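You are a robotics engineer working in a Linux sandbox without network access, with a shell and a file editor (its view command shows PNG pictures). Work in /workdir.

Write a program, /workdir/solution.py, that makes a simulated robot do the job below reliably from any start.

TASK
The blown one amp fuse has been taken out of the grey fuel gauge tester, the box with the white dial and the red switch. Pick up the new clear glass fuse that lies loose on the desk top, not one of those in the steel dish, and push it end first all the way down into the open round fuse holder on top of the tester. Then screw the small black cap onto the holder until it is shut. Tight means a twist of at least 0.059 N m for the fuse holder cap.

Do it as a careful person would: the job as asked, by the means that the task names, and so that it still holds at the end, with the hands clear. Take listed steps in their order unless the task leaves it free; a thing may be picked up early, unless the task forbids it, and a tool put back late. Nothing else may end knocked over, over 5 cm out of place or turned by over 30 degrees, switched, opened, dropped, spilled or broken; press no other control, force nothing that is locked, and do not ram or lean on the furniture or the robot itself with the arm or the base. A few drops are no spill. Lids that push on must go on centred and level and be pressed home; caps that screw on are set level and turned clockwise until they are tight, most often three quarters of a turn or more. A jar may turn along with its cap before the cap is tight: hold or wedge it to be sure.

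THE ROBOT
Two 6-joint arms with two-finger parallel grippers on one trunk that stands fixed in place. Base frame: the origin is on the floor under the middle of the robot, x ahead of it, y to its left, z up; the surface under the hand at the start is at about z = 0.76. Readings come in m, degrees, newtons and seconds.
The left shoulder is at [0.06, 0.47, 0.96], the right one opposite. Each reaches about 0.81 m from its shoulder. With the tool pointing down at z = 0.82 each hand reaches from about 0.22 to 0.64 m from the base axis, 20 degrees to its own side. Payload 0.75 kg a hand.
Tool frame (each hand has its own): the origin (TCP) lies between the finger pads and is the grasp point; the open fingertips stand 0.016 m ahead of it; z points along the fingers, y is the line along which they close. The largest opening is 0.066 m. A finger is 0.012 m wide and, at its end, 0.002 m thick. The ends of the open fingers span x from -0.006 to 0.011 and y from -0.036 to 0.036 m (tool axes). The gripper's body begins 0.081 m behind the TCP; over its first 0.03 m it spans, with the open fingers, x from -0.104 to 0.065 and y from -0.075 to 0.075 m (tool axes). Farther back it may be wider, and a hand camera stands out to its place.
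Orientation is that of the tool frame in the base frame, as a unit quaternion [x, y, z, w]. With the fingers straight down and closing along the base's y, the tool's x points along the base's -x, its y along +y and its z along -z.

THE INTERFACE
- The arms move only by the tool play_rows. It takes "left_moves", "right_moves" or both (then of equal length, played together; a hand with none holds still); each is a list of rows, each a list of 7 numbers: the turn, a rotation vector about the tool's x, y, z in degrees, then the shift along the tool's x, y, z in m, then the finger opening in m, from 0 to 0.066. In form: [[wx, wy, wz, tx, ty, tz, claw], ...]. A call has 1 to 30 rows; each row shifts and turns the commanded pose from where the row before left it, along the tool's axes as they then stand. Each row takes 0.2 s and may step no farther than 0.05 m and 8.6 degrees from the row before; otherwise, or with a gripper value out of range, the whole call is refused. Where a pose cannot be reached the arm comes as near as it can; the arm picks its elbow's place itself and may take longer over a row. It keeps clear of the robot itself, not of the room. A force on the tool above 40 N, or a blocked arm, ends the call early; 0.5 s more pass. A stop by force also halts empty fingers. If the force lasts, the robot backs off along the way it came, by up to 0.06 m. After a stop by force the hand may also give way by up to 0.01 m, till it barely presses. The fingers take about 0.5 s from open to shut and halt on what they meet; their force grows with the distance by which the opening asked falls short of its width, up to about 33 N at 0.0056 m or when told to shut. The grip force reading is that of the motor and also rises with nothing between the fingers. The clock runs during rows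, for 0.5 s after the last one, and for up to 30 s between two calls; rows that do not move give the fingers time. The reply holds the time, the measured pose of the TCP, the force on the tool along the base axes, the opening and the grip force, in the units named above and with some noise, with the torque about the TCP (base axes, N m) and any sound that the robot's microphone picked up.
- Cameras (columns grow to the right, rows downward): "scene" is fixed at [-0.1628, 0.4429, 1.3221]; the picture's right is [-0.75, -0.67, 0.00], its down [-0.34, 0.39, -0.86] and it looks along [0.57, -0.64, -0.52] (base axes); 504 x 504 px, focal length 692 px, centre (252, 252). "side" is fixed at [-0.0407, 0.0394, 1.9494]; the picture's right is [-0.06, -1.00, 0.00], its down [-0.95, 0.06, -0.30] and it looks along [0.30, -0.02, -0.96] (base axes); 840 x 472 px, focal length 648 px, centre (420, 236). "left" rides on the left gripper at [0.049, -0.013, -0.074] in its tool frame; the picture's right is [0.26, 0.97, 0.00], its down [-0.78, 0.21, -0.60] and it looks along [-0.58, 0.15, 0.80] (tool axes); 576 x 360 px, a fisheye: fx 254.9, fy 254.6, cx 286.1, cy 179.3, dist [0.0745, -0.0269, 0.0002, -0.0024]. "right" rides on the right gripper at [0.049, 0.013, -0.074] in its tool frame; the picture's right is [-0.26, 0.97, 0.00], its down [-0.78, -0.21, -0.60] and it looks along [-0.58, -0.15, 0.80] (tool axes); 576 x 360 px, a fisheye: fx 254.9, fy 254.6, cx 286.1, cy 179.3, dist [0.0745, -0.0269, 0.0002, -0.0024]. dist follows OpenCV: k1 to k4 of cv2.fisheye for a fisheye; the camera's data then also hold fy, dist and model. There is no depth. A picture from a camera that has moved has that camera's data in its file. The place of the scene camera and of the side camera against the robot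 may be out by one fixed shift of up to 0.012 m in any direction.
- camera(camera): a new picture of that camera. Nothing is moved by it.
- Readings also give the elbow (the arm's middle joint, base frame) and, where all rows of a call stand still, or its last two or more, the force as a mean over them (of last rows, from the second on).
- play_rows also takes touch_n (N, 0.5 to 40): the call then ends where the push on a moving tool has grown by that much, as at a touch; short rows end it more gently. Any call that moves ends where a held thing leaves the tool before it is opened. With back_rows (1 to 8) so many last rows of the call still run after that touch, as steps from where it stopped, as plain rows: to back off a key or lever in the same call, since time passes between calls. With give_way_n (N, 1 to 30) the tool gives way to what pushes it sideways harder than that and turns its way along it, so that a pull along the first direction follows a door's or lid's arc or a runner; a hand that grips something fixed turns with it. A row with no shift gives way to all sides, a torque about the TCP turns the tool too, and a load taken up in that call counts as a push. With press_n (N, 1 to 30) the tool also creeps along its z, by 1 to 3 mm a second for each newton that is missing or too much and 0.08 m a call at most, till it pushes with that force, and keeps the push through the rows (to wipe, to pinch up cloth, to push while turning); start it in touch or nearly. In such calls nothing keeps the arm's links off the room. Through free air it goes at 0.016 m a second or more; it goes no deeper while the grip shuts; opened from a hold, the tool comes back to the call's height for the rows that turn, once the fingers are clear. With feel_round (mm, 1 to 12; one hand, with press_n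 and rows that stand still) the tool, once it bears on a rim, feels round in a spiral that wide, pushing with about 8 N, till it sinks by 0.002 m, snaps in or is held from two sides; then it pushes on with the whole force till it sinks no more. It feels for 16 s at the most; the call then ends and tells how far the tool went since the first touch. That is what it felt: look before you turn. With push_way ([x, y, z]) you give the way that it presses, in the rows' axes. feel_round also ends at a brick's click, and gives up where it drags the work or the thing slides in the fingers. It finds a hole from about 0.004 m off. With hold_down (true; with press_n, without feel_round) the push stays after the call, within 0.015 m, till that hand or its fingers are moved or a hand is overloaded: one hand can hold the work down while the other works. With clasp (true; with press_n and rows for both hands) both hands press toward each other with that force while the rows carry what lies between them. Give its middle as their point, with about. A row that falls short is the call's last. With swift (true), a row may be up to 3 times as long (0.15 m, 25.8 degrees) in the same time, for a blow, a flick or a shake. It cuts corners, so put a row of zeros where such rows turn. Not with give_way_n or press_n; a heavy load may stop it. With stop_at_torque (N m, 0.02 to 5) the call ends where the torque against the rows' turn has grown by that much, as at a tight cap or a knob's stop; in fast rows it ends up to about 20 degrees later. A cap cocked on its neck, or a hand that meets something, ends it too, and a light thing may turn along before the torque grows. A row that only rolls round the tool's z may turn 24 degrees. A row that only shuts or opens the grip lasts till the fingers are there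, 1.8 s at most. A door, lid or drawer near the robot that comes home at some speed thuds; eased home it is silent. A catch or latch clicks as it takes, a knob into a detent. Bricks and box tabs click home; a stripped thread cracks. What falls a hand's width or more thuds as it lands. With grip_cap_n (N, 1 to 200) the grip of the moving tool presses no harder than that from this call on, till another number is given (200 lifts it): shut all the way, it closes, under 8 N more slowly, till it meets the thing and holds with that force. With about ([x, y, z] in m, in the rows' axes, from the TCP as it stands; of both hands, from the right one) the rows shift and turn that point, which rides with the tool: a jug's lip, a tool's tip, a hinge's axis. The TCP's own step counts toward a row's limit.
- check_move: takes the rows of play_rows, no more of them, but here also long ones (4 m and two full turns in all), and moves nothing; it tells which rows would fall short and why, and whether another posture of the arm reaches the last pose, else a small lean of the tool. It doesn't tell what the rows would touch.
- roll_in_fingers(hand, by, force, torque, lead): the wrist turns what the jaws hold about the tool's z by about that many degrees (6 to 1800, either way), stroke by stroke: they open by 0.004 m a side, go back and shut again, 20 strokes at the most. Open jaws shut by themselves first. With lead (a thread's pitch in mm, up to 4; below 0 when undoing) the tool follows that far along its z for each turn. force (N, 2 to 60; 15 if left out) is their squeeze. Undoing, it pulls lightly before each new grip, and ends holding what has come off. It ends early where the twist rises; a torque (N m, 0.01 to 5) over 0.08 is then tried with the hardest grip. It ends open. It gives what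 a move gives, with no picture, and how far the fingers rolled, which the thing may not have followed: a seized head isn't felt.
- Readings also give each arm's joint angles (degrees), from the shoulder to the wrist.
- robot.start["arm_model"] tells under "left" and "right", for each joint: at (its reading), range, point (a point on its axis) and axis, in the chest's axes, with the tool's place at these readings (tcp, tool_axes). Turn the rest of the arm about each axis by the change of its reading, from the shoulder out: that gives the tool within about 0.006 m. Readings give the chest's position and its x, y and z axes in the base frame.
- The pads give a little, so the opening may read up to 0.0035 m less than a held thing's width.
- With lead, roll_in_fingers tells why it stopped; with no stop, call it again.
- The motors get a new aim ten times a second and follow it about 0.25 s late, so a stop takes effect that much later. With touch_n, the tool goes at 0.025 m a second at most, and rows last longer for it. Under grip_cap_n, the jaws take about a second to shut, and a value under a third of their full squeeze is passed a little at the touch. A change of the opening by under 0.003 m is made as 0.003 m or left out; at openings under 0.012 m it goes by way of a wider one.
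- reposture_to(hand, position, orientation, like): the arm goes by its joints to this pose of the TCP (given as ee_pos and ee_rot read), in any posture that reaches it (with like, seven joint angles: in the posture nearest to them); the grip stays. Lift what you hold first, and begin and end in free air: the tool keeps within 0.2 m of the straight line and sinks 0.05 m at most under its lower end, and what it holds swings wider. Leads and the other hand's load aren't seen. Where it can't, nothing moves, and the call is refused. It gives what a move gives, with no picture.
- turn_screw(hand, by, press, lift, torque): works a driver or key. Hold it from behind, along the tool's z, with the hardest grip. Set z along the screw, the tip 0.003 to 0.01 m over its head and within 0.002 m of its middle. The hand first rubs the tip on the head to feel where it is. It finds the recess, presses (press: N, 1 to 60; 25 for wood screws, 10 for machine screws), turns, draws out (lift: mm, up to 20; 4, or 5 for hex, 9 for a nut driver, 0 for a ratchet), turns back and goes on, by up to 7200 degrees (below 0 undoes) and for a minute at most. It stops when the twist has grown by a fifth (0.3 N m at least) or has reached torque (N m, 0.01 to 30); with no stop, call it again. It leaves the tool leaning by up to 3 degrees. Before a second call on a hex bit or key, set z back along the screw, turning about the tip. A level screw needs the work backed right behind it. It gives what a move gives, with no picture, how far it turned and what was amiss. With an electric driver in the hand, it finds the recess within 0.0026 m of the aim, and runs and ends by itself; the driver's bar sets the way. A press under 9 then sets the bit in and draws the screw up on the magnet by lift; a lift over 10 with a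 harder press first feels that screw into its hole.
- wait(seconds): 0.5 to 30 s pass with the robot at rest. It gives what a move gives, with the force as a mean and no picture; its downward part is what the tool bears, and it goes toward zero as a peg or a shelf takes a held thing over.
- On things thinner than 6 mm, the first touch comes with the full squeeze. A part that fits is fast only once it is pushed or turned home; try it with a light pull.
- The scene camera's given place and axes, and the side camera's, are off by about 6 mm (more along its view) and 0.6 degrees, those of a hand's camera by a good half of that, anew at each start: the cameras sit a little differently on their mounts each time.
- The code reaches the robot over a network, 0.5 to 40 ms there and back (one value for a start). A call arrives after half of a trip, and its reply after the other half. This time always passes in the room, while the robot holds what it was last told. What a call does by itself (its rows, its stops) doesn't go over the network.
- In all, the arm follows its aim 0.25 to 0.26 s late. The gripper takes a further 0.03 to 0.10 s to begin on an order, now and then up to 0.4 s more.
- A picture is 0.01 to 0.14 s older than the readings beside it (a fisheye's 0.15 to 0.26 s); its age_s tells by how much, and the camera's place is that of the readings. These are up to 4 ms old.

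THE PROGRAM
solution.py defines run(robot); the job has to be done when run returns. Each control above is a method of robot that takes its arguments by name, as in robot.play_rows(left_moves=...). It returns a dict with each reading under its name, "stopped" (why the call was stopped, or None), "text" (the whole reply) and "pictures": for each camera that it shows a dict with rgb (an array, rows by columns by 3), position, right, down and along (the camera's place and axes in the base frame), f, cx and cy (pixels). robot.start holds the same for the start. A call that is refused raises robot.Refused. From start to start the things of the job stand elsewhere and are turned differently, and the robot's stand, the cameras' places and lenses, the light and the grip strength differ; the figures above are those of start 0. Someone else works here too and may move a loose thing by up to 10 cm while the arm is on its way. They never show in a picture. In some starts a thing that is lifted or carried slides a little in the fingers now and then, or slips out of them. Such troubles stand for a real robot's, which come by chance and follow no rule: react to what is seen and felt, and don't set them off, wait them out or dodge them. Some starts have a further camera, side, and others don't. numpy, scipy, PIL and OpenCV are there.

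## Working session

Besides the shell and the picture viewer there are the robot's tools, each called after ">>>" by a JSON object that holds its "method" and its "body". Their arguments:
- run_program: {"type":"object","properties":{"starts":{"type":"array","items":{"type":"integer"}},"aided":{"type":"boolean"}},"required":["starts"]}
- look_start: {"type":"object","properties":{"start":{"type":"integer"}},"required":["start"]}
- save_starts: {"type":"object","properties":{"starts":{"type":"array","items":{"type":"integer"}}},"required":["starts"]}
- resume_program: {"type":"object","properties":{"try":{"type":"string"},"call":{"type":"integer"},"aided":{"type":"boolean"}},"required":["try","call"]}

Start 0 reads:
t: 0.0
left_ee_pos: [0.3292, 0.1311, 1.0248]
left_ee_rot: [0.001, 1.0, 0.006, -0.004]
left_contact_force: [0.1, 0.8, -0.1]
left_wrist_torque: [-0.04, -0.02, 0.0]
left_opening: 0.066
left_grip_force: 0.1
left_joint angles: [51.5, 15.1, 0.0, 76.7, 0.0, 89.0, 51.4]
left_elbow: [0.1438, 0.364, 1.2339]
right_ee_pos: [0.3341, -0.1164, 1.0519]
right_ee_rot: [0.0, 1.0, -0.005, -0.004]
right_contact_force: [0.4, -0.5, 0.7]
right_wrist_torque: [-0.02, -0.05, 0.02]
right_opening: 0.066
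right_grip_force: 0.0
right_joint angles: [52.2, 18.4, 0.0, 66.8, 0.0, 95.6, 52.1]
right_elbow: [0.152, -0.3509, 1.2259]
chest position: [-0.0, 0.0, 0.9598]
chest axes: [[1.0, -0.0002, 0.0], [0.0002, 1.0, 0.0], [0.0, 0.0, 1.0]]
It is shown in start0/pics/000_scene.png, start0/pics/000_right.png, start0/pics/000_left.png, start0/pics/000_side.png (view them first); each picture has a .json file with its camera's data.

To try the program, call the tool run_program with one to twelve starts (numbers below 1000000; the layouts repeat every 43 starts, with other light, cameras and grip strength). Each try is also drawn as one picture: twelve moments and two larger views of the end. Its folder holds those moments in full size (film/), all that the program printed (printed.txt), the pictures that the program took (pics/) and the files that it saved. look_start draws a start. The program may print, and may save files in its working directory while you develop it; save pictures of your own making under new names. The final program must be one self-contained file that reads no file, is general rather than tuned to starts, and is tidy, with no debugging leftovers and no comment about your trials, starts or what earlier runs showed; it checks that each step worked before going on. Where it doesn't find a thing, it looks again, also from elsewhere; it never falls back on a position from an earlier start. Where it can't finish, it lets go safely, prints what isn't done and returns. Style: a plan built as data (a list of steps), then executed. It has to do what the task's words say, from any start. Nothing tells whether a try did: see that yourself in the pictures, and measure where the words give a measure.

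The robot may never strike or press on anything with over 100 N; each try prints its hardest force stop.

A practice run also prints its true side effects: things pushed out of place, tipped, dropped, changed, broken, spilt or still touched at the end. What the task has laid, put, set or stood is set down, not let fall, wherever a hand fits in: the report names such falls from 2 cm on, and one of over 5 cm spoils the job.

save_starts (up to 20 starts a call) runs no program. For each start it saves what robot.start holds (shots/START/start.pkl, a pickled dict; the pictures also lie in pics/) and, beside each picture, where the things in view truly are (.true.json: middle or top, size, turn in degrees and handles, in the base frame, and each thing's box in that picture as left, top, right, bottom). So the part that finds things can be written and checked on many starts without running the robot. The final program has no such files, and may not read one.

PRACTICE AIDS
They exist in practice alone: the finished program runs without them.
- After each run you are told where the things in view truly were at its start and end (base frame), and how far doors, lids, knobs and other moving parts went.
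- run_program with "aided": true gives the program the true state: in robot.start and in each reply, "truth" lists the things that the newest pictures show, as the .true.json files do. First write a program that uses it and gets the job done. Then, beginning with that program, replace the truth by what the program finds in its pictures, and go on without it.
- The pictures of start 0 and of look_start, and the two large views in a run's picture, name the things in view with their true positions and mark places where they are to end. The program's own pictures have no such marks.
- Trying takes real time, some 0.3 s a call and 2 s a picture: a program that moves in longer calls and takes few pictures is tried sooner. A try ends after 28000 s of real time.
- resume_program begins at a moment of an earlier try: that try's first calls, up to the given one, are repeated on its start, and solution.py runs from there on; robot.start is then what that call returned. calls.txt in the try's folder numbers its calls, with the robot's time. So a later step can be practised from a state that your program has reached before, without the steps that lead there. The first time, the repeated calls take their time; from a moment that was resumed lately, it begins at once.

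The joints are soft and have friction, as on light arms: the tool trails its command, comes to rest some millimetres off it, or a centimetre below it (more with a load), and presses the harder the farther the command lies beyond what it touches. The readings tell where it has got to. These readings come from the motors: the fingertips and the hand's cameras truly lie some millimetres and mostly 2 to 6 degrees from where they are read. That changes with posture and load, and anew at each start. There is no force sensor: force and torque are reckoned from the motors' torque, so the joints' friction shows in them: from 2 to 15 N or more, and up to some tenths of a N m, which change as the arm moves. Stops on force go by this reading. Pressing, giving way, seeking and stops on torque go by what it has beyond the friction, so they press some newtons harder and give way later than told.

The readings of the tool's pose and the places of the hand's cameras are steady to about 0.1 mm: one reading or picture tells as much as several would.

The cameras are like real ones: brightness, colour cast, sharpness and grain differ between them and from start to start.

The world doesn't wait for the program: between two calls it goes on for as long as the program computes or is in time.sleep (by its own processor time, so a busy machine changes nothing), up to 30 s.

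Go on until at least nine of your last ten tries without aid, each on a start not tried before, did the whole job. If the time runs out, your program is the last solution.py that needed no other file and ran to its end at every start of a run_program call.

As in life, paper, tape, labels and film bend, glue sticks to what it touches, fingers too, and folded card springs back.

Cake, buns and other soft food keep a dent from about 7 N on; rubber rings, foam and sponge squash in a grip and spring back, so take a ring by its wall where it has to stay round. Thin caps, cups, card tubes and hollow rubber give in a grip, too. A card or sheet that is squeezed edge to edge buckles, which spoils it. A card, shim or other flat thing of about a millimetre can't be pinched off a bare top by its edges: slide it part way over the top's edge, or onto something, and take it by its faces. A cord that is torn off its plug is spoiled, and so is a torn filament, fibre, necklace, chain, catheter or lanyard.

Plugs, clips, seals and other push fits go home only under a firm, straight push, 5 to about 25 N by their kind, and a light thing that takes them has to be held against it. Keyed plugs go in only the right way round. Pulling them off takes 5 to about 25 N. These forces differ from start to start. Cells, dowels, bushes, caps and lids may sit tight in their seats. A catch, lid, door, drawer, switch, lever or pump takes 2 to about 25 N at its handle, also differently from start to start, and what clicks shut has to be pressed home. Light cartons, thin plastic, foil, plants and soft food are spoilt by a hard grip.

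```bash
cd /workdir; ls -laR . | head -50; for f in start0/pics/*.json; do echo $f; cat $f; echo; done; nproc; free -g; python3 -c "import cv2, scipy, numpy, sys; print(cv2.__version__, scipy.__version__, numpy.__version__, sys.version)"
```

```text
.:
total 16
drwxr-xr-x  4 agent agent 4096 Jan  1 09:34 .
drwxr-xr-x 22 root  root  4096 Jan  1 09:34 ..
drwxr-xr-x  2 agent agent 4096 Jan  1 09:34 pics
drwxr-xr-x  3 agent agent 4096 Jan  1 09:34 start0

./pics:
total 8
drwxr-xr-x 2 agent agent 4096 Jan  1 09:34 .
drwxr-xr-x 4 agent agent 4096 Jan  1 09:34 ..

./start0:
total 12
drwxr-xr-x 3 agent agent 4096 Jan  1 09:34 .
drwxr-xr-x 4 agent agent 4096 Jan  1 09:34 ..
drwxr-xr-x 2 agent agent 4096 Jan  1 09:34 pics

./start0/pics:
total 1560
drwxr-xr-x 2 agent agent   4096 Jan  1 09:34 .
drwxr-xr-x 3 agent agent   4096 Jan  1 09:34 ..
-rw-r--r-- 1 agent agent    272 Jan  1  1970 000_left.json
-rw-r--r-- 1 agent agent 337600 Jan  1  1970 000_left.png
-rw-r--r-- 1 agent agent    276 Jan  1  1970 000_right.json
-rw-r--r-- 1 agent agent 306557 Jan  1  1970 000_right.png
-rw-r--r-- 1 agent agent    197 Jan  1  1970 000_scene.json
-rw-r--r-- 1 agent agent 392809 Jan  1  1970 000_scene.png
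-rw-r--r-- 1 agent agent    198 Jan  1  1970 000_side.json
-rw-r--r-- 1 agent agent 532079 Jan  1  1970 000_side.png
start0/pics/000_left.json
{"position": [0.2813, 0.118, 1.0994], "right": [-0.2558, 0.9666, 0.0135], "down": [0.7805, 0.1982, 0.593], "along": [0.5705, 0.1623, -0.8051], "f": 254.9, "cx": 286.1, "cy": 179.3, "fy": 254.6, "dist": [0.0745, -0.0269, 0.0002, -0.0024], "model": "fisheye", "age_s": 0.19}
start0/pics/000_right.json
{"position": [0.2855, -0.1026, 1.1254], "right": [0.2547, 0.967, -0.011], "down": [0.7803, -0.1988, 0.5929], "along": [0.5712, -0.1595, -0.8052], "f": 254.9, "cx": 286.1, "cy": 179.3, "fy": 254.6, "dist": [0.0745, -0.0269, 0.0002, -0.0024], "model": "fisheye", "age_s": 0.182}
start0/pics/000_scene.json
{"position": [-0.1628, 0.4429, 1.3221], "right": [-0.7459, -0.666, 0.0], "down": [-0.3445, 0.3858, -0.8559], "along": [0.57, -0.6384, -0.5172], "f": 692.4, "cx": 252.0, "cy": 252.0, "age_s": 0.043}
start0/pics/000_side.json
{"position": [-0.0407, 0.0394, 1.9494], "right": [-0.0576, -0.9983, 0.0], "down": [-0.9537, 0.055, -0.2956], "along": [0.2951, -0.017, -0.9553], "f": 648.4, "cx": 420.0, "cy": 236.0, "age_s": 0.045}
2
               total        used        free      shared  buff/cache   available
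Mem:               3           0           3           0           0           3
Swap:              0           0           0
4.12.0 1.16.1 2.3.5 3.13.15 (main, Aug  5 2026, 12:25:43) [GCC 15.3.0]
```

View /workdir/start0/pics/000_scene.png

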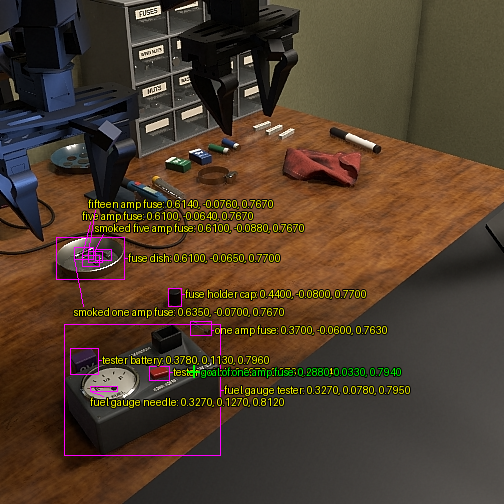

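View /workdir/start0/pics/000_right.png

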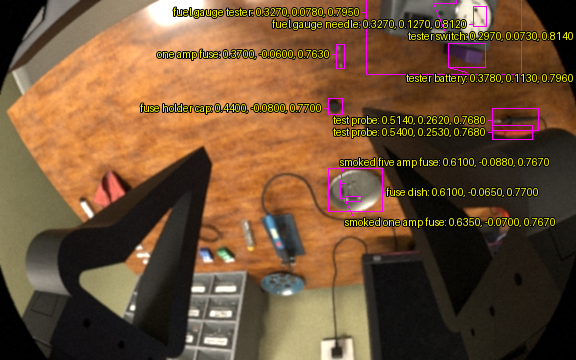

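View /workdir/start0/pics/000_left.png

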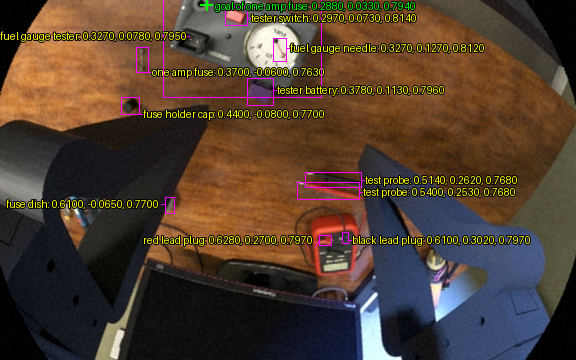

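View /workdir/start0/pics/000_side.png

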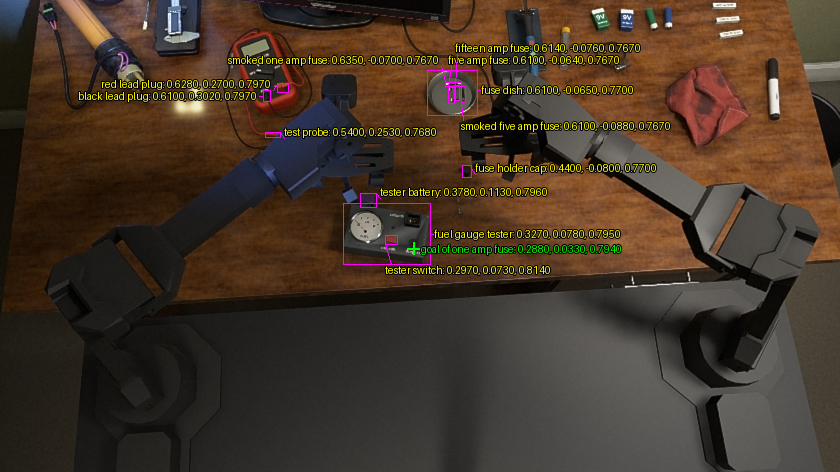

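>>> {"method": "save_starts", "body": {"starts": [0,1,2,3,4,5,6,7,8,9,10,11,12,13,14,15,16,17,18,19]}}

```text
shots/0: start.pkl, pics/000_scene.true.json, pics/000_right.true.json, pics/000_left.true.json, pics/000_side.true.json
shots/1: start.pkl, pics/000_scene.true.json, pics/000_right.true.json, pics/000_left.true.json, pics/000_side.true.json
shots/2: start.pkl, pics/000_scene.true.json, pics/000_right.true.json, pics/000_left.true.json, pics/000_side.true.json
shots/3: start.pkl, pics/000_scene.true.json, pics/000_right.true.json, pics/000_left.true.json, pics/000_side.true.json
shots/4: start.pkl, pics/000_scene.true.json, pics/000_right.true.json, pics/000_left.true.json, pics/000_side.true.json
shots/5: start.pkl, pics/000_scene.true.json, pics/000_right.true.json, pics/000_left.true.json, pics/000_side.true.json
shots/6: start.pkl, pics/000_scene.true.json, pics/000_right.true.json, pics/000_left.true.json, pics/000_side.true.json
shots/7: start.pkl, pics/000_scene.true.json, pics/000_right.true.json, pics/000_left.true.json, pics/000_side.true.json
shots/8: start.pkl, pics/000_scene.true.json, pics/000_right.true.json, pics/000_left.true.json, pics/000_side.true.json
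shots/9: start.pkl, pics/000_scene.true.json, pics/000_right.true.json, pics/000_left.true.json, pics/000_side.true.json
shots/10: start.pkl, pics/000_scene.true.json, pics/000_right.true.json, pics/000_left.true.json, pics/000_side.true.json
shots/11: start.pkl, pics/000_scene.true.json, pics/000_right.true.json, pics/000_left.true.json, pics/000_side.true.json
shots/12: start.pkl, pics/000_scene.true.json, pics/000_right.true.json, pics/000_left.true.json, pics/000_side.true.json
shots/13: start.pkl, pics/000_scene.true.json, pics/000_right.true.json, pics/000_left.true.json, pics/000_side.true.json
shots/14: start.pkl, pics/000_scene.true.json, pics/000_right.true.json, pics/000_left.true.json, pics/000_side.true.json
shots/15: start.pkl, pics/000_scene.true.json, pics/000_right.true.json, pics/000_left.true.json, pics/000_side.true.json
shots/16: start.pkl, pics/000_scene.true.json, pics/000_right.true.json, pics/000_left.true.json, pics/000_side.true.json
shots/17: start.pkl, pics/000_scene.true.json, pics/000_right.true.json, pics/000_left.true.json, pics/000_side.true.json
shots/18: start.pkl, pics/000_scene.true.json, pics/000_right.true.json, pics/000_left.true.json, pics/000_side.true.json
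shots/19: start.pkl, pics/000_scene.true.json, pics/000_right.true.json, pics/000_left.true.json, pics/000_side.true.json
```

```bash
cd /workdir; ls -R shots/0; cat shots/0/pics/000_scene.true.json; echo; python3 -c "
import pickle
s=pickle.load(open('shots/0/start.pkl','rb'))
for k,v in s.items():
    if k=='pictures':
        for c,p in v.items(): print(c,{a:(b if a!='rgb' else b.shape) for a,b in p.items()})
    else: print(k,repr(v))
"; pip list 2>/dev/null; which gcc g++ cc
```

```text
shots/0:
pics
start.pkl

shots/0/pics:
000_left.json
000_left.png
000_left.true.json
000_right.json
000_right.png
000_right.true.json
000_scene.json
000_scene.png
000_scene.true.json
000_side.json
000_side.png
000_side.true.json
{"time_s": 0.0, "things": [{"name": "one amp fuse", "centre": [0.37, -0.06, 0.763], "size": [0.006, 0.006, 0.032], "yaw": -90.0, "tilt": 90, "foot_top_z": [0.759, 0.767], "box": [190, 321, 211, 335]}, {"name": "tester fuse holder", "top": [0.288, 0.033, 0.794], "size": [0.009, 0.009], "yaw": -102.0}, {"name": "fuel gauge tester", "centre": [0.327, 0.078, 0.795], "size": [0.15, 0.106, 0.07], "yaw": -102.0, "tilt": 0, "foot_top_z": [0.76, 0.83], "box": [64, 324, 220, 455]}, {"name": "fuel gauge needle", "centre": [0.327, 0.127, 0.812], "moves": "turns", "axis": [0.0, 0.0, -1.0], "pivot": [0.316, 0.119, 0.81], "now": -0.0, "shut_open": [0.0, 100.0], "box": [90, 386, 117, 391]}, {"name": "tester switch", "centre": [0.297, 0.073, 0.814], "moves": "turns", "axis": [-0.98, 0.21, 0.0], "pivot": [0.297, 0.073, 0.812], "now": -10.0, "shut_open": [-10.0, 10.0], "box": [149, 366, 169, 380]}, {"name": "tester battery", "centre": [0.378, 0.113, 0.796], "size": [0.026, 0.017, 0.046], "yaw": -102.0, "tilt": 0, "foot_top_z": [0.774, 0.819], "box": [70, 348, 98, 374]}, {"name":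 "fuse holder cap", "centre": [0.44, -0.08, 0.77], "size": [0.017, 0.017, 0.02], "yaw": -90.0, "tilt": 0, "foot_top_z": [0.76, 0.78], "box": [168, 288, 181, 306]}, {"name": "test probe", "centre": [0.514, 0.262, 0.768], "size": [0.017, 0.017, 0.121], "yaw": 108.0, "tilt": 87, "foot_top_z": [0.756, 0.779]}, {"name": "test probe", "centre": [0.54, 0.253, 0.768], "size": [0.017, 0.017, 0.121], "yaw": 104.0, "tilt": 87, "foot_top_z": [0.756, 0.779]}, {"name": "smoked five amp fuse", "centre": [0.61, -0.088, 0.767], "size": [0.006, 0.006, 0.032], "yaw": -90.0, "tilt": 90, "foot_top_z": [0.763, 0.771], "box": [95, 249, 111, 260]}, {"name": "red lead plug", "centre": [0.628, 0.27, 0.797], "size": [0.022, 0.009, 0.032], "yaw": -70.0, "tilt": 0, "foot_top_z": [0.781, 0.813]}, {"name": "five amp fuse", "centre": [0.61, -0.064, 0.767], "size": [0.006, 0.006, 0.032], "yaw": -85.0, "tilt": 90, "foot_top_z": [0.763, 0.771], "box": [82, 255, 99, 266]}, {"name": "fuse dish", "centre": [0.61, -0.065, 0.77], "size": [0.1, 0.098, 0.019], "yaw": -90.0, "tilt": 0, "foot_top_z": [0.76, 0.779], "box": [56, 237, 124, 279]}, {"name": "fifteen amp fuse", "centre": [0.614, -0.076, 0.767], "size": [0.006, 0.006, 0.032], "yaw": -95.0, "tilt": 90, "foot_top_z": [0.763, 0.771], "box": [88, 251, 102, 262]}, {"name": "black lead plug", "centre": [0.61, 0.302, 0.797], "size": [0.01, 0.022, 0.032], "yaw": -70.0, "tilt": 0, "foot_top_z": [0.781, 0.813]}, {"name": "smoked one amp fuse", "centre": [0.635, -0.07, 0.767], "size": [0.006, 0.006, 0.032], "yaw": 0.0, "tilt": 90, "foot_top_z": [0.764, 0.77], "box": [74, 247, 93, 259]}]}
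stopped None
text 't: 0.0\nleft_ee_pos: [0.3292, 0.1311, 1.0248]\nleft_ee_rot: [0.001, 1.0, 0.006, -0.004]\nleft_contact_force: [0.1, 0.8, -0.1]\nleft_wrist_torque: [-0.04, -0.02, 0.0]\nleft_opening: 0.066\nleft_grip_force: 0.1\nleft_joint angles: [51.5, 15.1, 0.0, 76.7, 0.0, 89.0, 51.4]\nleft_elbow: [0.1438, 0.364, 1.2339]\nright_ee_pos: [0.3341, -0.1164, 1.0519]\nright_ee_rot: [0.0, 1.0, -0.005, -0.004]\nright_contact_force: [0.4, -0.5, 0.7]\nright_wrist_torque: [-0.02, -0.05, 0.02]\nright_opening: 0.066\nright_grip_force: 0.0\nright_joint angles: [52.2, 18.4, 0.0, 66.8, 0.0, 95.6, 52.1]\nright_elbow: [0.152, -0.3509, 1.2259]\nchest position: [-0.0, 0.0, 0.9598]\nchest axes: [[1.0, -0.0002, 0.0], [0.0002, 1.0, 0.0], [0.0, 0.0, 1.0]]'
t 0.0
left_ee_pos [0.3292, 0.1311, 1.0248]
left_ee_rot [0.001, 1.0, 0.006, -0.004]
left_contact_force [0.1, 0.8, -0.1]
left_wrist_torque [-0.04, -0.02, 0.0]
left_opening 0.066
left_grip_force 0.1
left_joint angles [51.5, 15.1, 0.0, 76.7, 0.0, 89.0, 51.4]
left_elbow [0.1438, 0.364, 1.2339]
right_ee_pos [0.3341, -0.1164, 1.0519]
right_ee_rot [0.0, 1.0, -0.005, -0.004]
right_contact_force [0.4, -0.5, 0.7]
right_wrist_torque [-0.02, -0.05, 0.02]
right_opening 0.066
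right_grip_force 0.0
right_joint angles [52.2, 18.4, 0.0, 66.8, 0.0, 95.6, 52.1]
right_elbow [0.152, -0.3509, 1.2259]
chest position [-0.0, 0.0, 0.9598]
chest axes [[1.0, -0.0002, 0.0], [0.0002, 1.0, 0.0], [0.0, 0.0, 1.0]]
scene {'position': array([-0.1628,  0.4429,  1.3221]), 'right': array([-0.7459, -0.666 ,  0.    ]), 'down': array([-0.3445,  0.3858, -0.8559]), 'along': array([ 0.57  , -0.6384, -0.5172]), 'f': 692.4, 'cx': 252.0, 'cy': 252.0, 'age_s': 0.043, 'rgb': (504, 504, 3)}
right {'position': array([ 0.2855, -0.1026,  1.1254]), 'right': array([ 0.2547,  0.967 , -0.011 ]), 'down': array([ 0.7803, -0.1988,  0.5929]), 'along': array([ 0.5712, -0.1595, -0.8052]), 'f': 254.9, 'cx': 286.1, 'cy': 179.3, 'fy': 254.6, 'dist': array([ 0.0745, -0.0269,  0.0002, -0.0024]), 'model': 'fisheye', 'age_s': 0.182, 'rgb': (360, 576, 3)}
left {'position': array([0.2813, 0.118 , 1.0994]), 'right': array([-0.2558,  0.9666,  0.0135]), 'down': array([0.7805, 0.1982, 0.593 ]), 'along': array([ 0.5705,  0.1623, -0.8051]), 'f': 254.9, 'cx': 286.1, 'cy': 179.3, 'fy': 254.6, 'dist': array([ 0.0745, -0.0269,  0.0002, -0.0024]), 'model': 'fisheye', 'age_s': 0.19, 'rgb': (360, 576, 3)}
side {'position': array([-0.0407,  0.0394,  1.9494]), 'right': array([-0.0576, -0.9983,  0.    ]), 'down': array([-0.9537,  0.055 , -0.2956]), 'along': array([ 0.2951, -0.017 , -0.9553]), 'f': 648.4, 'cx': 420.0, 'cy': 236.0, 'age_s': 0.045, 'rgb': (472, 840, 3)}
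arm_model {'left': {'at': [51.54, 15.09, 0.0, 76.73, -0.02, 89.0, 51.43], 'range': [[-175.0, 175.0], [-104.0, 70.0], [0.0, 0.0], [2.0, 178.0], [-175.0, 175.0], [-105.0, 126.0], [-175.0, 175.0]], 'point': [[0.06, 0.47, -0.048], [0.06, 0.47, 0.0], [0.06, 0.47, 0.0], [0.1443, 0.3638, 0.2742], [0.2687, 0.2073, 0.2678], [0.3308, 0.129, 0.2646], [0.3299, 0.1302, 0.1599]], 'axis': [[0.0, 0.0, -1.0], [0.783, 0.622, 0.0], [0.0, 0.0, 0.0], [0.783, 0.622, 0.0], [-0.6217, 0.7826, 0.0317], [0.783, 0.622, 0.0003], [0.0087, -0.0114, 0.9999]], 'slides': [False, False, False, False, False, False, False], 'tcp': [0.3292, 0.1313, 0.0649], 'tool_axes': [[-1.0, 0.0011, 0.0079], [0.0012, 0.9999, 0.0114], [-0.0079, 0.0114, -0.9999]]}, 'right': {'at': [52.22, 18.35, 0.0, 66.76, 0.01, 95.63, 52.14], 'range': [[-175.0, 175.0], [-104.0, 70.0], [0.0, 0.0], [2.0, 178.0], [-175.0, 175.0], [-105.0, 126.0], [-175.0, 175.0]], 'point': [[0.06, -0.47, -0.0481], [0.06, -0.47, 0.0], [0.06, -0.47, 0.0], [0.1525, -0.3507, 0.266], [0.2746, -0.1932, 0.283], [0.3356, -0.1144, 0.2916], [0.3348, -0.1155, 0.1868]], 'axis': [[0.0, 0.0, 1.0], [-0.7904, 0.6126, 0.0], [0.0, 0.0, 0.0], [-0.7904, 0.6126, 0.0], [0.6104, 0.7875, 0.0853], [-0.7904, 0.6126, 0.0002], [-0.008, -0.0101, -0.9999]], 'slides': [False, False, False, False, False, False, False], 'tcp': [0.3341, -0.1164, 0.0918], 'tool_axes': [[-1.0, -0.0006, 0.0072], [-0.0007, 0.9999, -0.0101], [-0.0072, -0.0101, -0.9999]]}}which: no gcc in (/usr/local/sbin:/usr/local/bin:/usr/sbin:/usr/bin:/sbin:/bin)
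which: no g++ in (/usr/local/sbin:/usr/local/bin:/usr/sbin:/usr/bin:/sbin:/bin)
which: no cc in (/usr/local/sbin:/usr/local/bin:/usr/sbin:/usr/bin:/sbin:/bin)
```

>>> {"method": "save_starts", "body": {"starts": [20,21,22,23,24,25,26,27,28,29]}}

```text
shots/20: start.pkl, pics/000_scene.true.json, pics/000_right.true.json, pics/000_left.true.json, pics/000_side.true.json
shots/21: start.pkl, pics/000_scene.true.json, pics/000_right.true.json, pics/000_left.true.json, pics/000_side.true.json
shots/22: start.pkl, pics/000_scene.true.json, pics/000_right.true.json, pics/000_left.true.json, pics/000_side.true.json
shots/23: start.pkl, pics/000_scene.true.json, pics/000_right.true.json, pics/000_left.true.json, pics/000_side.true.json
shots/24: start.pkl, pics/000_scene.true.json, pics/000_right.true.json, pics/000_left.true.json, pics/000_side.true.json
shots/25: start.pkl, pics/000_scene.true.json, pics/000_right.true.json, pics/000_left.true.json, pics/000_side.true.json
shots/26: start.pkl, pics/000_scene.true.json, pics/000_right.true.json, pics/000_left.true.json, pics/000_side.true.json
shots/27: start.pkl, pics/000_scene.true.json, pics/000_right.true.json, pics/000_left.true.json, pics/000_side.true.json
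shots/28: start.pkl, pics/000_scene.true.json, pics/000_right.true.json, pics/000_left.true.json, pics/000_side.true.json
shots/29: start.pkl, pics/000_scene.true.json, pics/000_right.true.json, pics/000_left.true.json, pics/000_side.true.json
```

```bash
cd /workdir; python3 -m pip list 2>/dev/null; cat > tools_truth.py <<'E'
import json,glob,pickle
def truth(s):
    d={}
    for f in glob.glob(f'shots/{s}/pics/*.true.json'):
        for t in json.load(open(f))['things']:
            d.setdefault(t['name'],t)
    return d
E
python3 -c "
from tools_truth import *
for s in range(30):
    d=truth(s); st=pickle.load(open(f'shots/{s}/start.pkl','rb'))
    g=lambda n,k='centre': (d[n][k],d[n].get('yaw')) if n in d else None
    print(s,'fuse',g('one amp fuse'),'cap',g('fuse holder cap'),'hold',g('tester fuse holder','top'),'test',g('fuel gauge tester'),'dish',g('fuse dish'), 'side' in st['pictures'])
for s in range(30):
    st=pickle.load(open(f'shots/{s}/start.pkl','rb'))
    print(s,st['left_ee_pos'],st['left_ee_rot'],st['right_ee_pos'],st['chest position'],st['chest axes'][0],st['pictures']['scene']['position'],st['pictures']['scene']['along'],st['pictures']['scene']['f'],st['pictures']['scene']['rgb'].shape,st['pictures']['left']['f'],st['pictures']['left']['rgb'].shape)
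"
```

```text
0 fuse ([0.37, -0.06, 0.763], -90.0) cap ([0.44, -0.08, 0.77], -90.0) hold ([0.288, 0.033, 0.794], -102.0) test ([0.327, 0.078, 0.795], -102.0) dish ([0.61, -0.065, 0.77], -90.0) True
1 fuse ([0.37, -0.06, 0.763], -90.0) cap ([0.44, -0.08, 0.77], -90.0) hold ([0.412, 0.127, 0.794], 52.0) test ([0.358, 0.103, 0.795], 52.0) dish None True
2 fuse ([0.37, -0.11, 0.763], -90.0) cap ([0.44, -0.13, 0.77], -90.0) hold ([0.321, 0.052, 0.794], 180.0) test ([0.373, 0.024, 0.795], 180.0) dish ([0.61, -0.115, 0.77], -90.0) True
3 fuse ([0.42, -0.11, 0.763], -90.0) cap ([0.49, -0.13, 0.77], -90.0) hold ([0.35, 0.076, 0.794], -163.0) test ([0.408, 0.064, 0.795], -163.0) dish ([0.66, -0.115, 0.77], -90.0) True
4 fuse ([0.37, -0.11, 0.763], -90.0) cap ([0.44, -0.13, 0.77], -90.0) hold ([0.338, 0.018, 0.794], -101.0) test ([0.376, 0.064, 0.795], -101.0) dish None True
5 fuse ([0.42, -0.11, 0.763], -90.0) cap ([0.49, -0.13, 0.77], -90.0) hold ([0.437, 0.057, 0.794], -90.0) test ([0.466, 0.109, 0.795], -90.0) dish ([0.66, -0.115, 0.77], -90.0) True
6 fuse ([0.37, -0.11, 0.763], -90.0) cap ([0.44, -0.13, 0.77], -90.0) hold ([0.296, 0.021, 0.794], -112.0) test ([0.342, 0.058, 0.795], -112.0) dish ([0.61, -0.115, 0.77], -90.0) True
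7 fuse ([0.42, -0.11, 0.763], -90.0) cap ([0.49, -0.13, 0.77], -90.0) hold ([0.436, 0.054, 0.794], 46.0) test ([0.379, 0.036, 0.795], 46.0) dish ([0.66, -0.115, 0.77], -90.0) True
8 fuse ([0.37, -0.06, 0.763], -90.0) cap ([0.44, -0.08, 0.77], -90.0) hold ([0.35, 0.022, 0.794], -111.0) test ([0.395, 0.06, 0.795], -111.0) dish ([0.61, -0.065, 0.77], -90.0) True
9 fuse ([0.42, -0.11, 0.763], -90.0) cap ([0.49, -0.13, 0.77], -90.0) hold ([0.394, 0.14, 0.794], 94.0) test ([0.37, 0.086, 0.795], 94.0) dish None True
10 fuse ([0.42, -0.06, 0.763], -90.0) cap ([0.49, -0.08, 0.77], -90.0) hold ([0.408, 0.092, 0.794], 88.0) test ([0.378, 0.041, 0.795], 88.0) dish None True
11 fuse ([0.37, -0.11, 0.763], -90.0) cap ([0.44, -0.13, 0.77], -90.0) hold ([0.342, 0.052, 0.794], 92.0) test ([0.315, 0.0, 0.795], 92.0) dish ([0.61, -0.115, 0.77], -90.0) True
12 fuse ([0.42, -0.11, 0.763], -90.0) cap ([0.49, -0.13, 0.77], -90.0) hold ([0.43, 0.073, 0.794], -27.0) test ([0.397, 0.122, 0.795], -27.0) dish None True
13 fuse ([0.37, -0.16, 0.763], -90.0) cap ([0.44, -0.18, 0.77], -90.0) hold ([0.384, 0.042, 0.794], -12.0) test ([0.339, 0.081, 0.795], -12.0) dish ([0.61, -0.165, 0.77], -90.0) True
14 fuse ([0.37, -0.06, 0.763], -90.0) cap ([0.44, -0.08, 0.77], -90.0) hold ([0.382, 0.136, 0.794], 83.0) test ([0.348, 0.087, 0.795], 83.0) dish None True
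15 fuse ([0.37, -0.06, 0.763], -90.0) cap ([0.44, -0.08, 0.77], -90.0) hold ([0.363, 0.02, 0.794], -104.0) test ([0.403, 0.063, 0.795], -104.0) dish ([0.61, -0.065, 0.77], -90.0) True
16 fuse ([0.37, -0.11, 0.763], -90.0) cap ([0.44, -0.13, 0.77], -90.0) hold ([0.454, -0.024, 0.794], -81.0) test ([0.473, 0.032, 0.795], -81.0) dish ([0.61, -0.115, 0.77], -90.0) True
17 fuse ([0.42, -0.11, 0.763], -90.0) cap ([0.49, -0.13, 0.77], -90.0) hold ([0.302, 0.058, 0.794], -175.0) test ([0.356, 0.033, 0.795], -175.0) dish ([0.66, -0.115, 0.77], -90.0) True
18 fuse ([0.37, -0.16, 0.763], -90.0) cap ([0.44, -0.18, 0.77], -90.0) hold ([0.334, 0.07, 0.794], -177.0) test ([0.388, 0.044, 0.795], -177.0) dish None True
19 fuse ([0.37, -0.06, 0.763], -90.0) cap ([0.44, -0.08, 0.77], -90.0) hold ([0.371, 0.072, 0.794], 12.0) test ([0.314, 0.089, 0.795], 12.0) dish ([0.61, -0.065, 0.77], -90.0) True
20 fuse ([0.37, -0.11, 0.763], -90.0) cap ([0.44, -0.13, 0.77], -90.0) hold ([0.37, 0.034, 0.794], -143.0) test ([0.428, 0.043, 0.795], -143.0) dish ([0.61, -0.115, 0.77], -90.0) True
21 fuse ([0.42, -0.01, 0.763], -90.0) cap ([0.49, -0.03, 0.77], -90.0) hold ([0.437, 0.122, 0.794], 16.0) test ([0.379, 0.135, 0.795], 16.0) dish ([0.66, -0.015, 0.77], -90.0) True
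22 fuse ([0.42, -0.01, 0.763], -90.0) cap ([0.49, -0.03, 0.77], -90.0) hold ([0.453, 0.06, 0.794], 3.0) test ([0.4, 0.086, 0.795], 3.0) dish ([0.66, -0.015, 0.77], -90.0) True
23 fuse ([0.42, -0.11, 0.763], -90.0) cap ([0.49, -0.13, 0.77], -90.0) hold ([0.391, 0.162, 0.794], 132.0) test ([0.404, 0.104, 0.795], 132.0) dish ([0.66, -0.115, 0.77], -90.0) True
24 fuse ([0.42, -0.11, 0.763], -90.0) cap ([0.49, -0.13, 0.77], -90.0) hold ([0.372, 0.1, 0.794], -177.0) test ([0.426, 0.074, 0.795], -177.0) dish ([0.66, -0.115, 0.77], -90.0) True
25 fuse ([0.42, -0.11, 0.763], -90.0) cap ([0.49, -0.13, 0.77], -90.0) hold ([0.391, 0.053, 0.794], -85.0) test ([0.415, 0.107, 0.795], -85.0) dish ([0.66, -0.115, 0.77], -90.0) True
26 fuse ([0.339, 0.255, 0.763], -45.0) cap ([0.403, 0.29, 0.77], -45.0) hold ([0.33, 0.314, 0.794], 45.0) test ([0.273, 0.298, 0.795], 45.0) dish ([0.513, 0.421, 0.77], -45.0) True
27 fuse ([0.37, -0.06, 0.763], -90.0) cap ([0.44, -0.08, 0.77], -90.0) hold ([0.433, 0.184, 0.794], 63.0) test ([0.385, 0.151, 0.795], 63.0) dish None True
28 fuse ([0.37, -0.16, 0.763], -90.0) cap ([0.44, -0.18, 0.77], -90.0) hold ([0.447, 0.154, 0.794], 97.0) test ([0.425, 0.099, 0.795], 97.0) dish ([0.61, -0.165, 0.77], -90.0) True
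29 fuse ([0.37, -0.11, 0.763], -90.0) cap ([0.44, -0.13, 0.77], -90.0) hold ([0.448, 0.059, 0.794], 100.0) test ([0.43, 0.003, 0.795], 100.0) dish ([0.61, -0.115, 0.77], -90.0) True
0 [0.3292, 0.1311, 1.0248] [0.001, 1.0, 0.006, -0.004] [0.3341, -0.1164, 1.0519] [-0.0, 0.0, 0.9598] [1.0, -0.0002, 0.0] [-0.1628  0.4429  1.3221] [ 0.57   -0.6384 -0.5172] 692.4 (504, 504, 3) 254.9 (360, 576, 3)
1 [0.4272, 0.2845, 1.0359] [0.001, 1.0, 0.003, -0.004] [0.2811, -0.0692, 1.0456] [0.0001, 0.0001, 0.9601] [1.0, -0.0002, 0.0] [0.7531 0.0785 1.4587] [-0.6735  0.0317 -0.7385] 589.6 (504, 504, 3) 254.9 (360, 576, 3)
2 [0.3328, 0.1217, 1.029] [0.002, 1.0, 0.004, -0.004] [0.3268, -0.1361, 1.0126] [0.0001, -0.0, 0.96] [1.0, 0.0, 0.0] [0.7883 0.3075 1.7797] [-0.492  -0.3265 -0.8071] 692.4 (504, 504, 3) 254.9 (360, 576, 3)
3 [0.3229, 0.146, 1.0255] [0.0, 1.0, 0.005, -0.004] [0.3363, -0.1109, 0.9804] [-0.0001, -0.0001, 0.96] [1.0, -0.0002, 0.0] [-0.1053  0.4114  1.3588] [ 0.5698 -0.6125 -0.5479] 692.4 (504, 504, 3) 254.9 (360, 576, 3)
4 [0.3242, 0.1426, 1.0044] [0.001, 1.0, 0.005, -0.004] [0.2646, -0.1182, 1.0832] [-0.0001, -0.0001, 0.96] [1.0, 0.0, 0.0] [ 0.7635 -0.0166  1.4229] [-0.7143  0.0154 -0.6997] 669.2 (504, 504, 3) 254.9 (360, 576, 3)
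5 [0.3319, 0.1228, 0.9804] [0.001, 1.0, 0.004, -0.004] [0.3168, -0.1583, 1.0514] [-0.0, 0.0, 0.96] [1.0, -0.0002, 0.0] [0.6519 0.329  1.4571] [-0.4153 -0.4814 -0.7719] 678.1 (504, 504, 3) 254.9 (360, 576, 3)
6 [0.3303, 0.1296, 1.0264] [0.0, 1.0, 0.005, -0.003] [0.3254, -0.1393, 1.0138] [0.0, 0.0001, 0.9601] [1.0, 0.0, 0.0] [-0.1311 -0.427   1.357 ] [ 0.5683  0.6188 -0.5423] 622.2 (504, 504, 3) 254.9 (360, 576, 3)
7 [0.3207, 0.1508, 1.0648] [0.0, 1.0, 0.005, -0.003] [0.425, -0.2156, 0.9805] [-0.0, -0.0002, 0.96] [1.0, -0.0002, 0.0] [0.9146 0.1053 1.759 ] [-0.5788 -0.17   -0.7975] 692.4 (504, 504, 3) 254.9 (360, 576, 3)
8 [0.3838, 0.1659, 0.9811] [0.001, 1.0, 0.003, -0.004] [0.3334, -0.1171, 1.0046] [0.0001, 0.0001, 0.96] [1.0, -0.0002, 0.0] [0.6735 0.3063 1.4022] [-0.5593 -0.4831 -0.6736] 692.4 (504, 504, 3) 254.9 (360, 576, 3)
9 [0.3813, 0.1722, 0.9802] [0.0, 1.0, 0.005, -0.005] [0.3253, -0.1398, 1.0068] [-0.0001, 0.0001, 0.96] [1.0, 0.0, 0.0] [0.0096 0.3716 1.4605] [ 0.4368 -0.5554 -0.7077] 692.4 (504, 504, 3) 254.9 (360, 576, 3)
10 [0.3267, 0.1367, 1.0082] [0.001, 1.0, 0.005, -0.003] [0.2715, -0.1016, 1.0786] [0.0001, 0.0, 0.9599] [1.0, 0.0, 0.0] [ 0.8735 -0.4569  1.6568] [-0.5465  0.4502 -0.7061] 692.4 (504, 504, 3) 254.9 (360, 576, 3)
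11 [0.3357, 0.1122, 1.0344] [0.001, 1.0, 0.005, -0.004] [0.3603, -0.213, 1.054] [-0.0, 0.0001, 0.9599] [1.0, -0.0002, 0.0] [ 0.6316 -0.2534  1.4764] [-0.52    0.3441 -0.7818] 602.0 (504, 504, 3) 254.9 (360, 576, 3)
12 [0.385, 0.224, 1.0168] [0.001, 1.0, 0.003, -0.004] [0.3227, -0.145, 1.0341] [-0.0001, 0.0, 0.9599] [1.0, -0.0002, 0.0] [8.0000e-04 4.0600e-01 1.4655e+00] [ 0.4571 -0.5453 -0.7027] 675.6 (504, 504, 3) 254.9 (360, 576, 3)
13 [0.3381, 0.1078, 1.0473] [0.0, 1.0, 0.006, -0.004] [0.3786, -0.1768, 0.9809] [0.0001, 0.0001, 0.9601] [1.0, -0.0002, 0.0] [ 0.7431 -0.1111  1.4551] [-0.6696  0.1211 -0.7327] 634.1 (504, 504, 3) 254.9 (360, 576, 3)
14 [0.3723, 0.1916, 1.0255] [0.0, 1.0, 0.004, -0.004] [0.2828, -0.0635, 1.054] [0.0, -0.0, 0.96] [1.0, -0.0002, 0.0] [0.8344 0.1776 1.3   ] [-0.8068 -0.2329 -0.543 ] 692.4 (504, 504, 3) 254.9 (360, 576, 3)
15 [0.3191, 0.1536, 1.0225] [0.0, 1.0, 0.005, -0.005] [0.3163, -0.159, 1.0505] [-0.0, -0.0, 0.9599] [1.0, -0.0002, 0.0] [-0.1156 -0.3888  1.2759] [ 0.6334  0.622  -0.4603] 692.4 (504, 504, 3) 254.9 (360, 576, 3)
16 [0.3333, 0.1198, 0.9801] [0.001, 1.0, 0.005, -0.004] [0.3076, -0.176, 1.1112] [-0.0001, -0.0, 0.96] [1.0, -0.0002, 0.0] [0.8062 0.0845 1.406 ] [-0.6761 -0.1907 -0.7117] 657.3 (504, 504, 3) 254.9 (360, 576, 3)
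17 [0.3399, 0.0996, 1.0205] [0.001, 1.0, 0.005, -0.003] [0.33, -0.1282, 1.0503] [0.0, 0.0001, 0.9601] [1.0, -0.0002, 0.0] [ 0.6673 -0.1994  1.5074] [-0.5028  0.313  -0.8058] 546.8 (504, 504, 3) 254.9 (360, 576, 3)
18 [0.3394, 0.1017, 0.9801] [0.001, 1.0, 0.005, -0.003] [0.298, -0.1914, 1.0905] [0.0001, 0.0, 0.9601] [1.0, -0.0002, 0.0] [ 0.813  -0.0927  1.3833] [-0.7635  0.0656 -0.6425] 658.7 (504, 504, 3) 254.9 (360, 576, 3)
19 [0.3821, 0.1692, 0.9811] [0.001, 1.0, 0.003, -0.004] [0.276, -0.0896, 1.0673] [-0.0, 0.0, 0.9602] [1.0, 0.0, 0.0] [0.7091 0.1154 1.4551] [-0.6542 -0.1896 -0.7322] 692.4 (504, 504, 3) 254.9 (360, 576, 3)
20 [0.3412, 0.0954, 1.0076] [0.0, 1.0, 0.004, -0.003] [0.2678, -0.1119, 1.0817] [0.0002, 0.0001, 0.96] [1.0, 0.0, 0.0] [ 0.7045 -0.2327  1.4484] [-0.5775  0.314  -0.7536] 603.6 (504, 504, 3) 254.9 (360, 576, 3)
21 [0.396, 0.2649, 1.0434] [0.0, 1.0, 0.004, -0.004] [0.3468, -0.0706, 1.0368] [0.0001, 0.0, 0.9601] [1.0, 0.0, 0.0] [0.7311 0.1334 1.4869] [-0.6195 -0.0539 -0.7831] 672.4 (504, 504, 3) 254.9 (360, 576, 3)
22 [0.3768, 0.1822, 1.0012] [0.001, 1.0, 0.004, -0.004] [0.3278, -0.1338, 1.0007] [0.0, -0.0002, 0.9601] [1.0, 0.0, 0.0] [0.8573 0.0785 1.3217] [-0.807  -0.0638 -0.5872] 684.5 (504, 504, 3) 254.9 (360, 576, 3)
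23 [0.3545, 0.2214, 1.0345] [0.001, 1.0, 0.004, -0.004] [0.3352, -0.113, 1.0126] [-0.0001, -0.0002, 0.9602] [1.0, -0.0002, 0.0] [ 0.4596 -0.5537  1.3048] [-0.2187  0.812  -0.5411] 617.0 (504, 504, 3) 254.9 (360, 576, 3)
24 [0.323, 0.1465, 1.0074] [0.0, 1.0, 0.004, -0.003] [0.3357, -0.1114, 1.0262] [-0.0, 0.0, 0.96] [1.0, -0.0002, 0.0] [ 0.7877 -0.0784  1.4384] [-0.6813  0.1155 -0.7228] 623.1 (504, 504, 3) 254.9 (360, 576, 3)
25 [0.3154, 0.1616, 1.0801] [0.001, 1.0, 0.006, -0.004] [0.3307, -0.1262, 1.0243] [-0.0, 0.0, 0.9601] [1.0, 0.0, 0.0] [0.7166 0.6343 1.6998] [-0.3575 -0.5863 -0.727 ] 692.4 (504, 504, 3) 254.9 (360, 576, 3)
26 [0.3553, 0.4623, 1.0876] [0.002, 1.0, 0.0, -0.004] [0.354, -0.0004, 0.978] [0.0001, -0.0001, 0.9599] [1.0, 0.0, 0.0] [0.8755 0.1296 1.4209] [-0.7801  0.1511 -0.6072] 604.3 (504, 504, 3) 254.9 (360, 576, 3)
27 [0.418, 0.2855, 1.049] [0.001, 1.0, 0.003, -0.004] [0.3352, -0.1147, 1.0464] [-0.0, 0.0001, 0.9599] [1.0, -0.0002, 0.0] [0.7531 0.0631 1.4655] [-0.6516  0.0477 -0.757 ] 580.4 (504, 504, 3) 254.9 (360, 576, 3)
28 [0.3097, 0.1716, 1.0664] [0.002, 1.0, 0.003, -0.003] [0.3376, -0.1067, 1.0058] [0.0, -0.0, 0.9601] [1.0, -0.0002, 0.0] [ 0.6738 -0.2004  1.5194] [-0.4972  0.2883 -0.8183] 578.7 (504, 504, 3) 254.9 (360, 576, 3)
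29 [0.3352, 0.1141, 1.044] [0.001, 1.0, 0.005, -0.004] [0.4366, -0.2646, 1.0104] [0.0, 0.0, 0.96] [1.0, 0.0, 0.0] [ 0.6661 -0.5076  1.3568] [-0.4822  0.6538 -0.5831] 692.4 (504, 504, 3) 254.9 (360, 576, 3)
```

```bash
cd /workdir; mkdir -p view; python3 -c "
import cv2,numpy as np
for k,rng in enumerate([range(0,12),range(12,24)]):
    ims=[cv2.imread(f'shots/{s}/pics/000_scene.png') for s in rng]
    ims=[cv2.resize(i,(504,504)) for i in ims]
    for s,i in zip(rng,ims): cv2.putText(i,str(s),(5,25),0,0.8,(0,255,255),2)
    cv2.imwrite(f'view/scenes{k}.png',np.vstack([np.hstack(ims[r*4:r*4+4]) for r in range(3)]))
"
```

```text
(no output)
```

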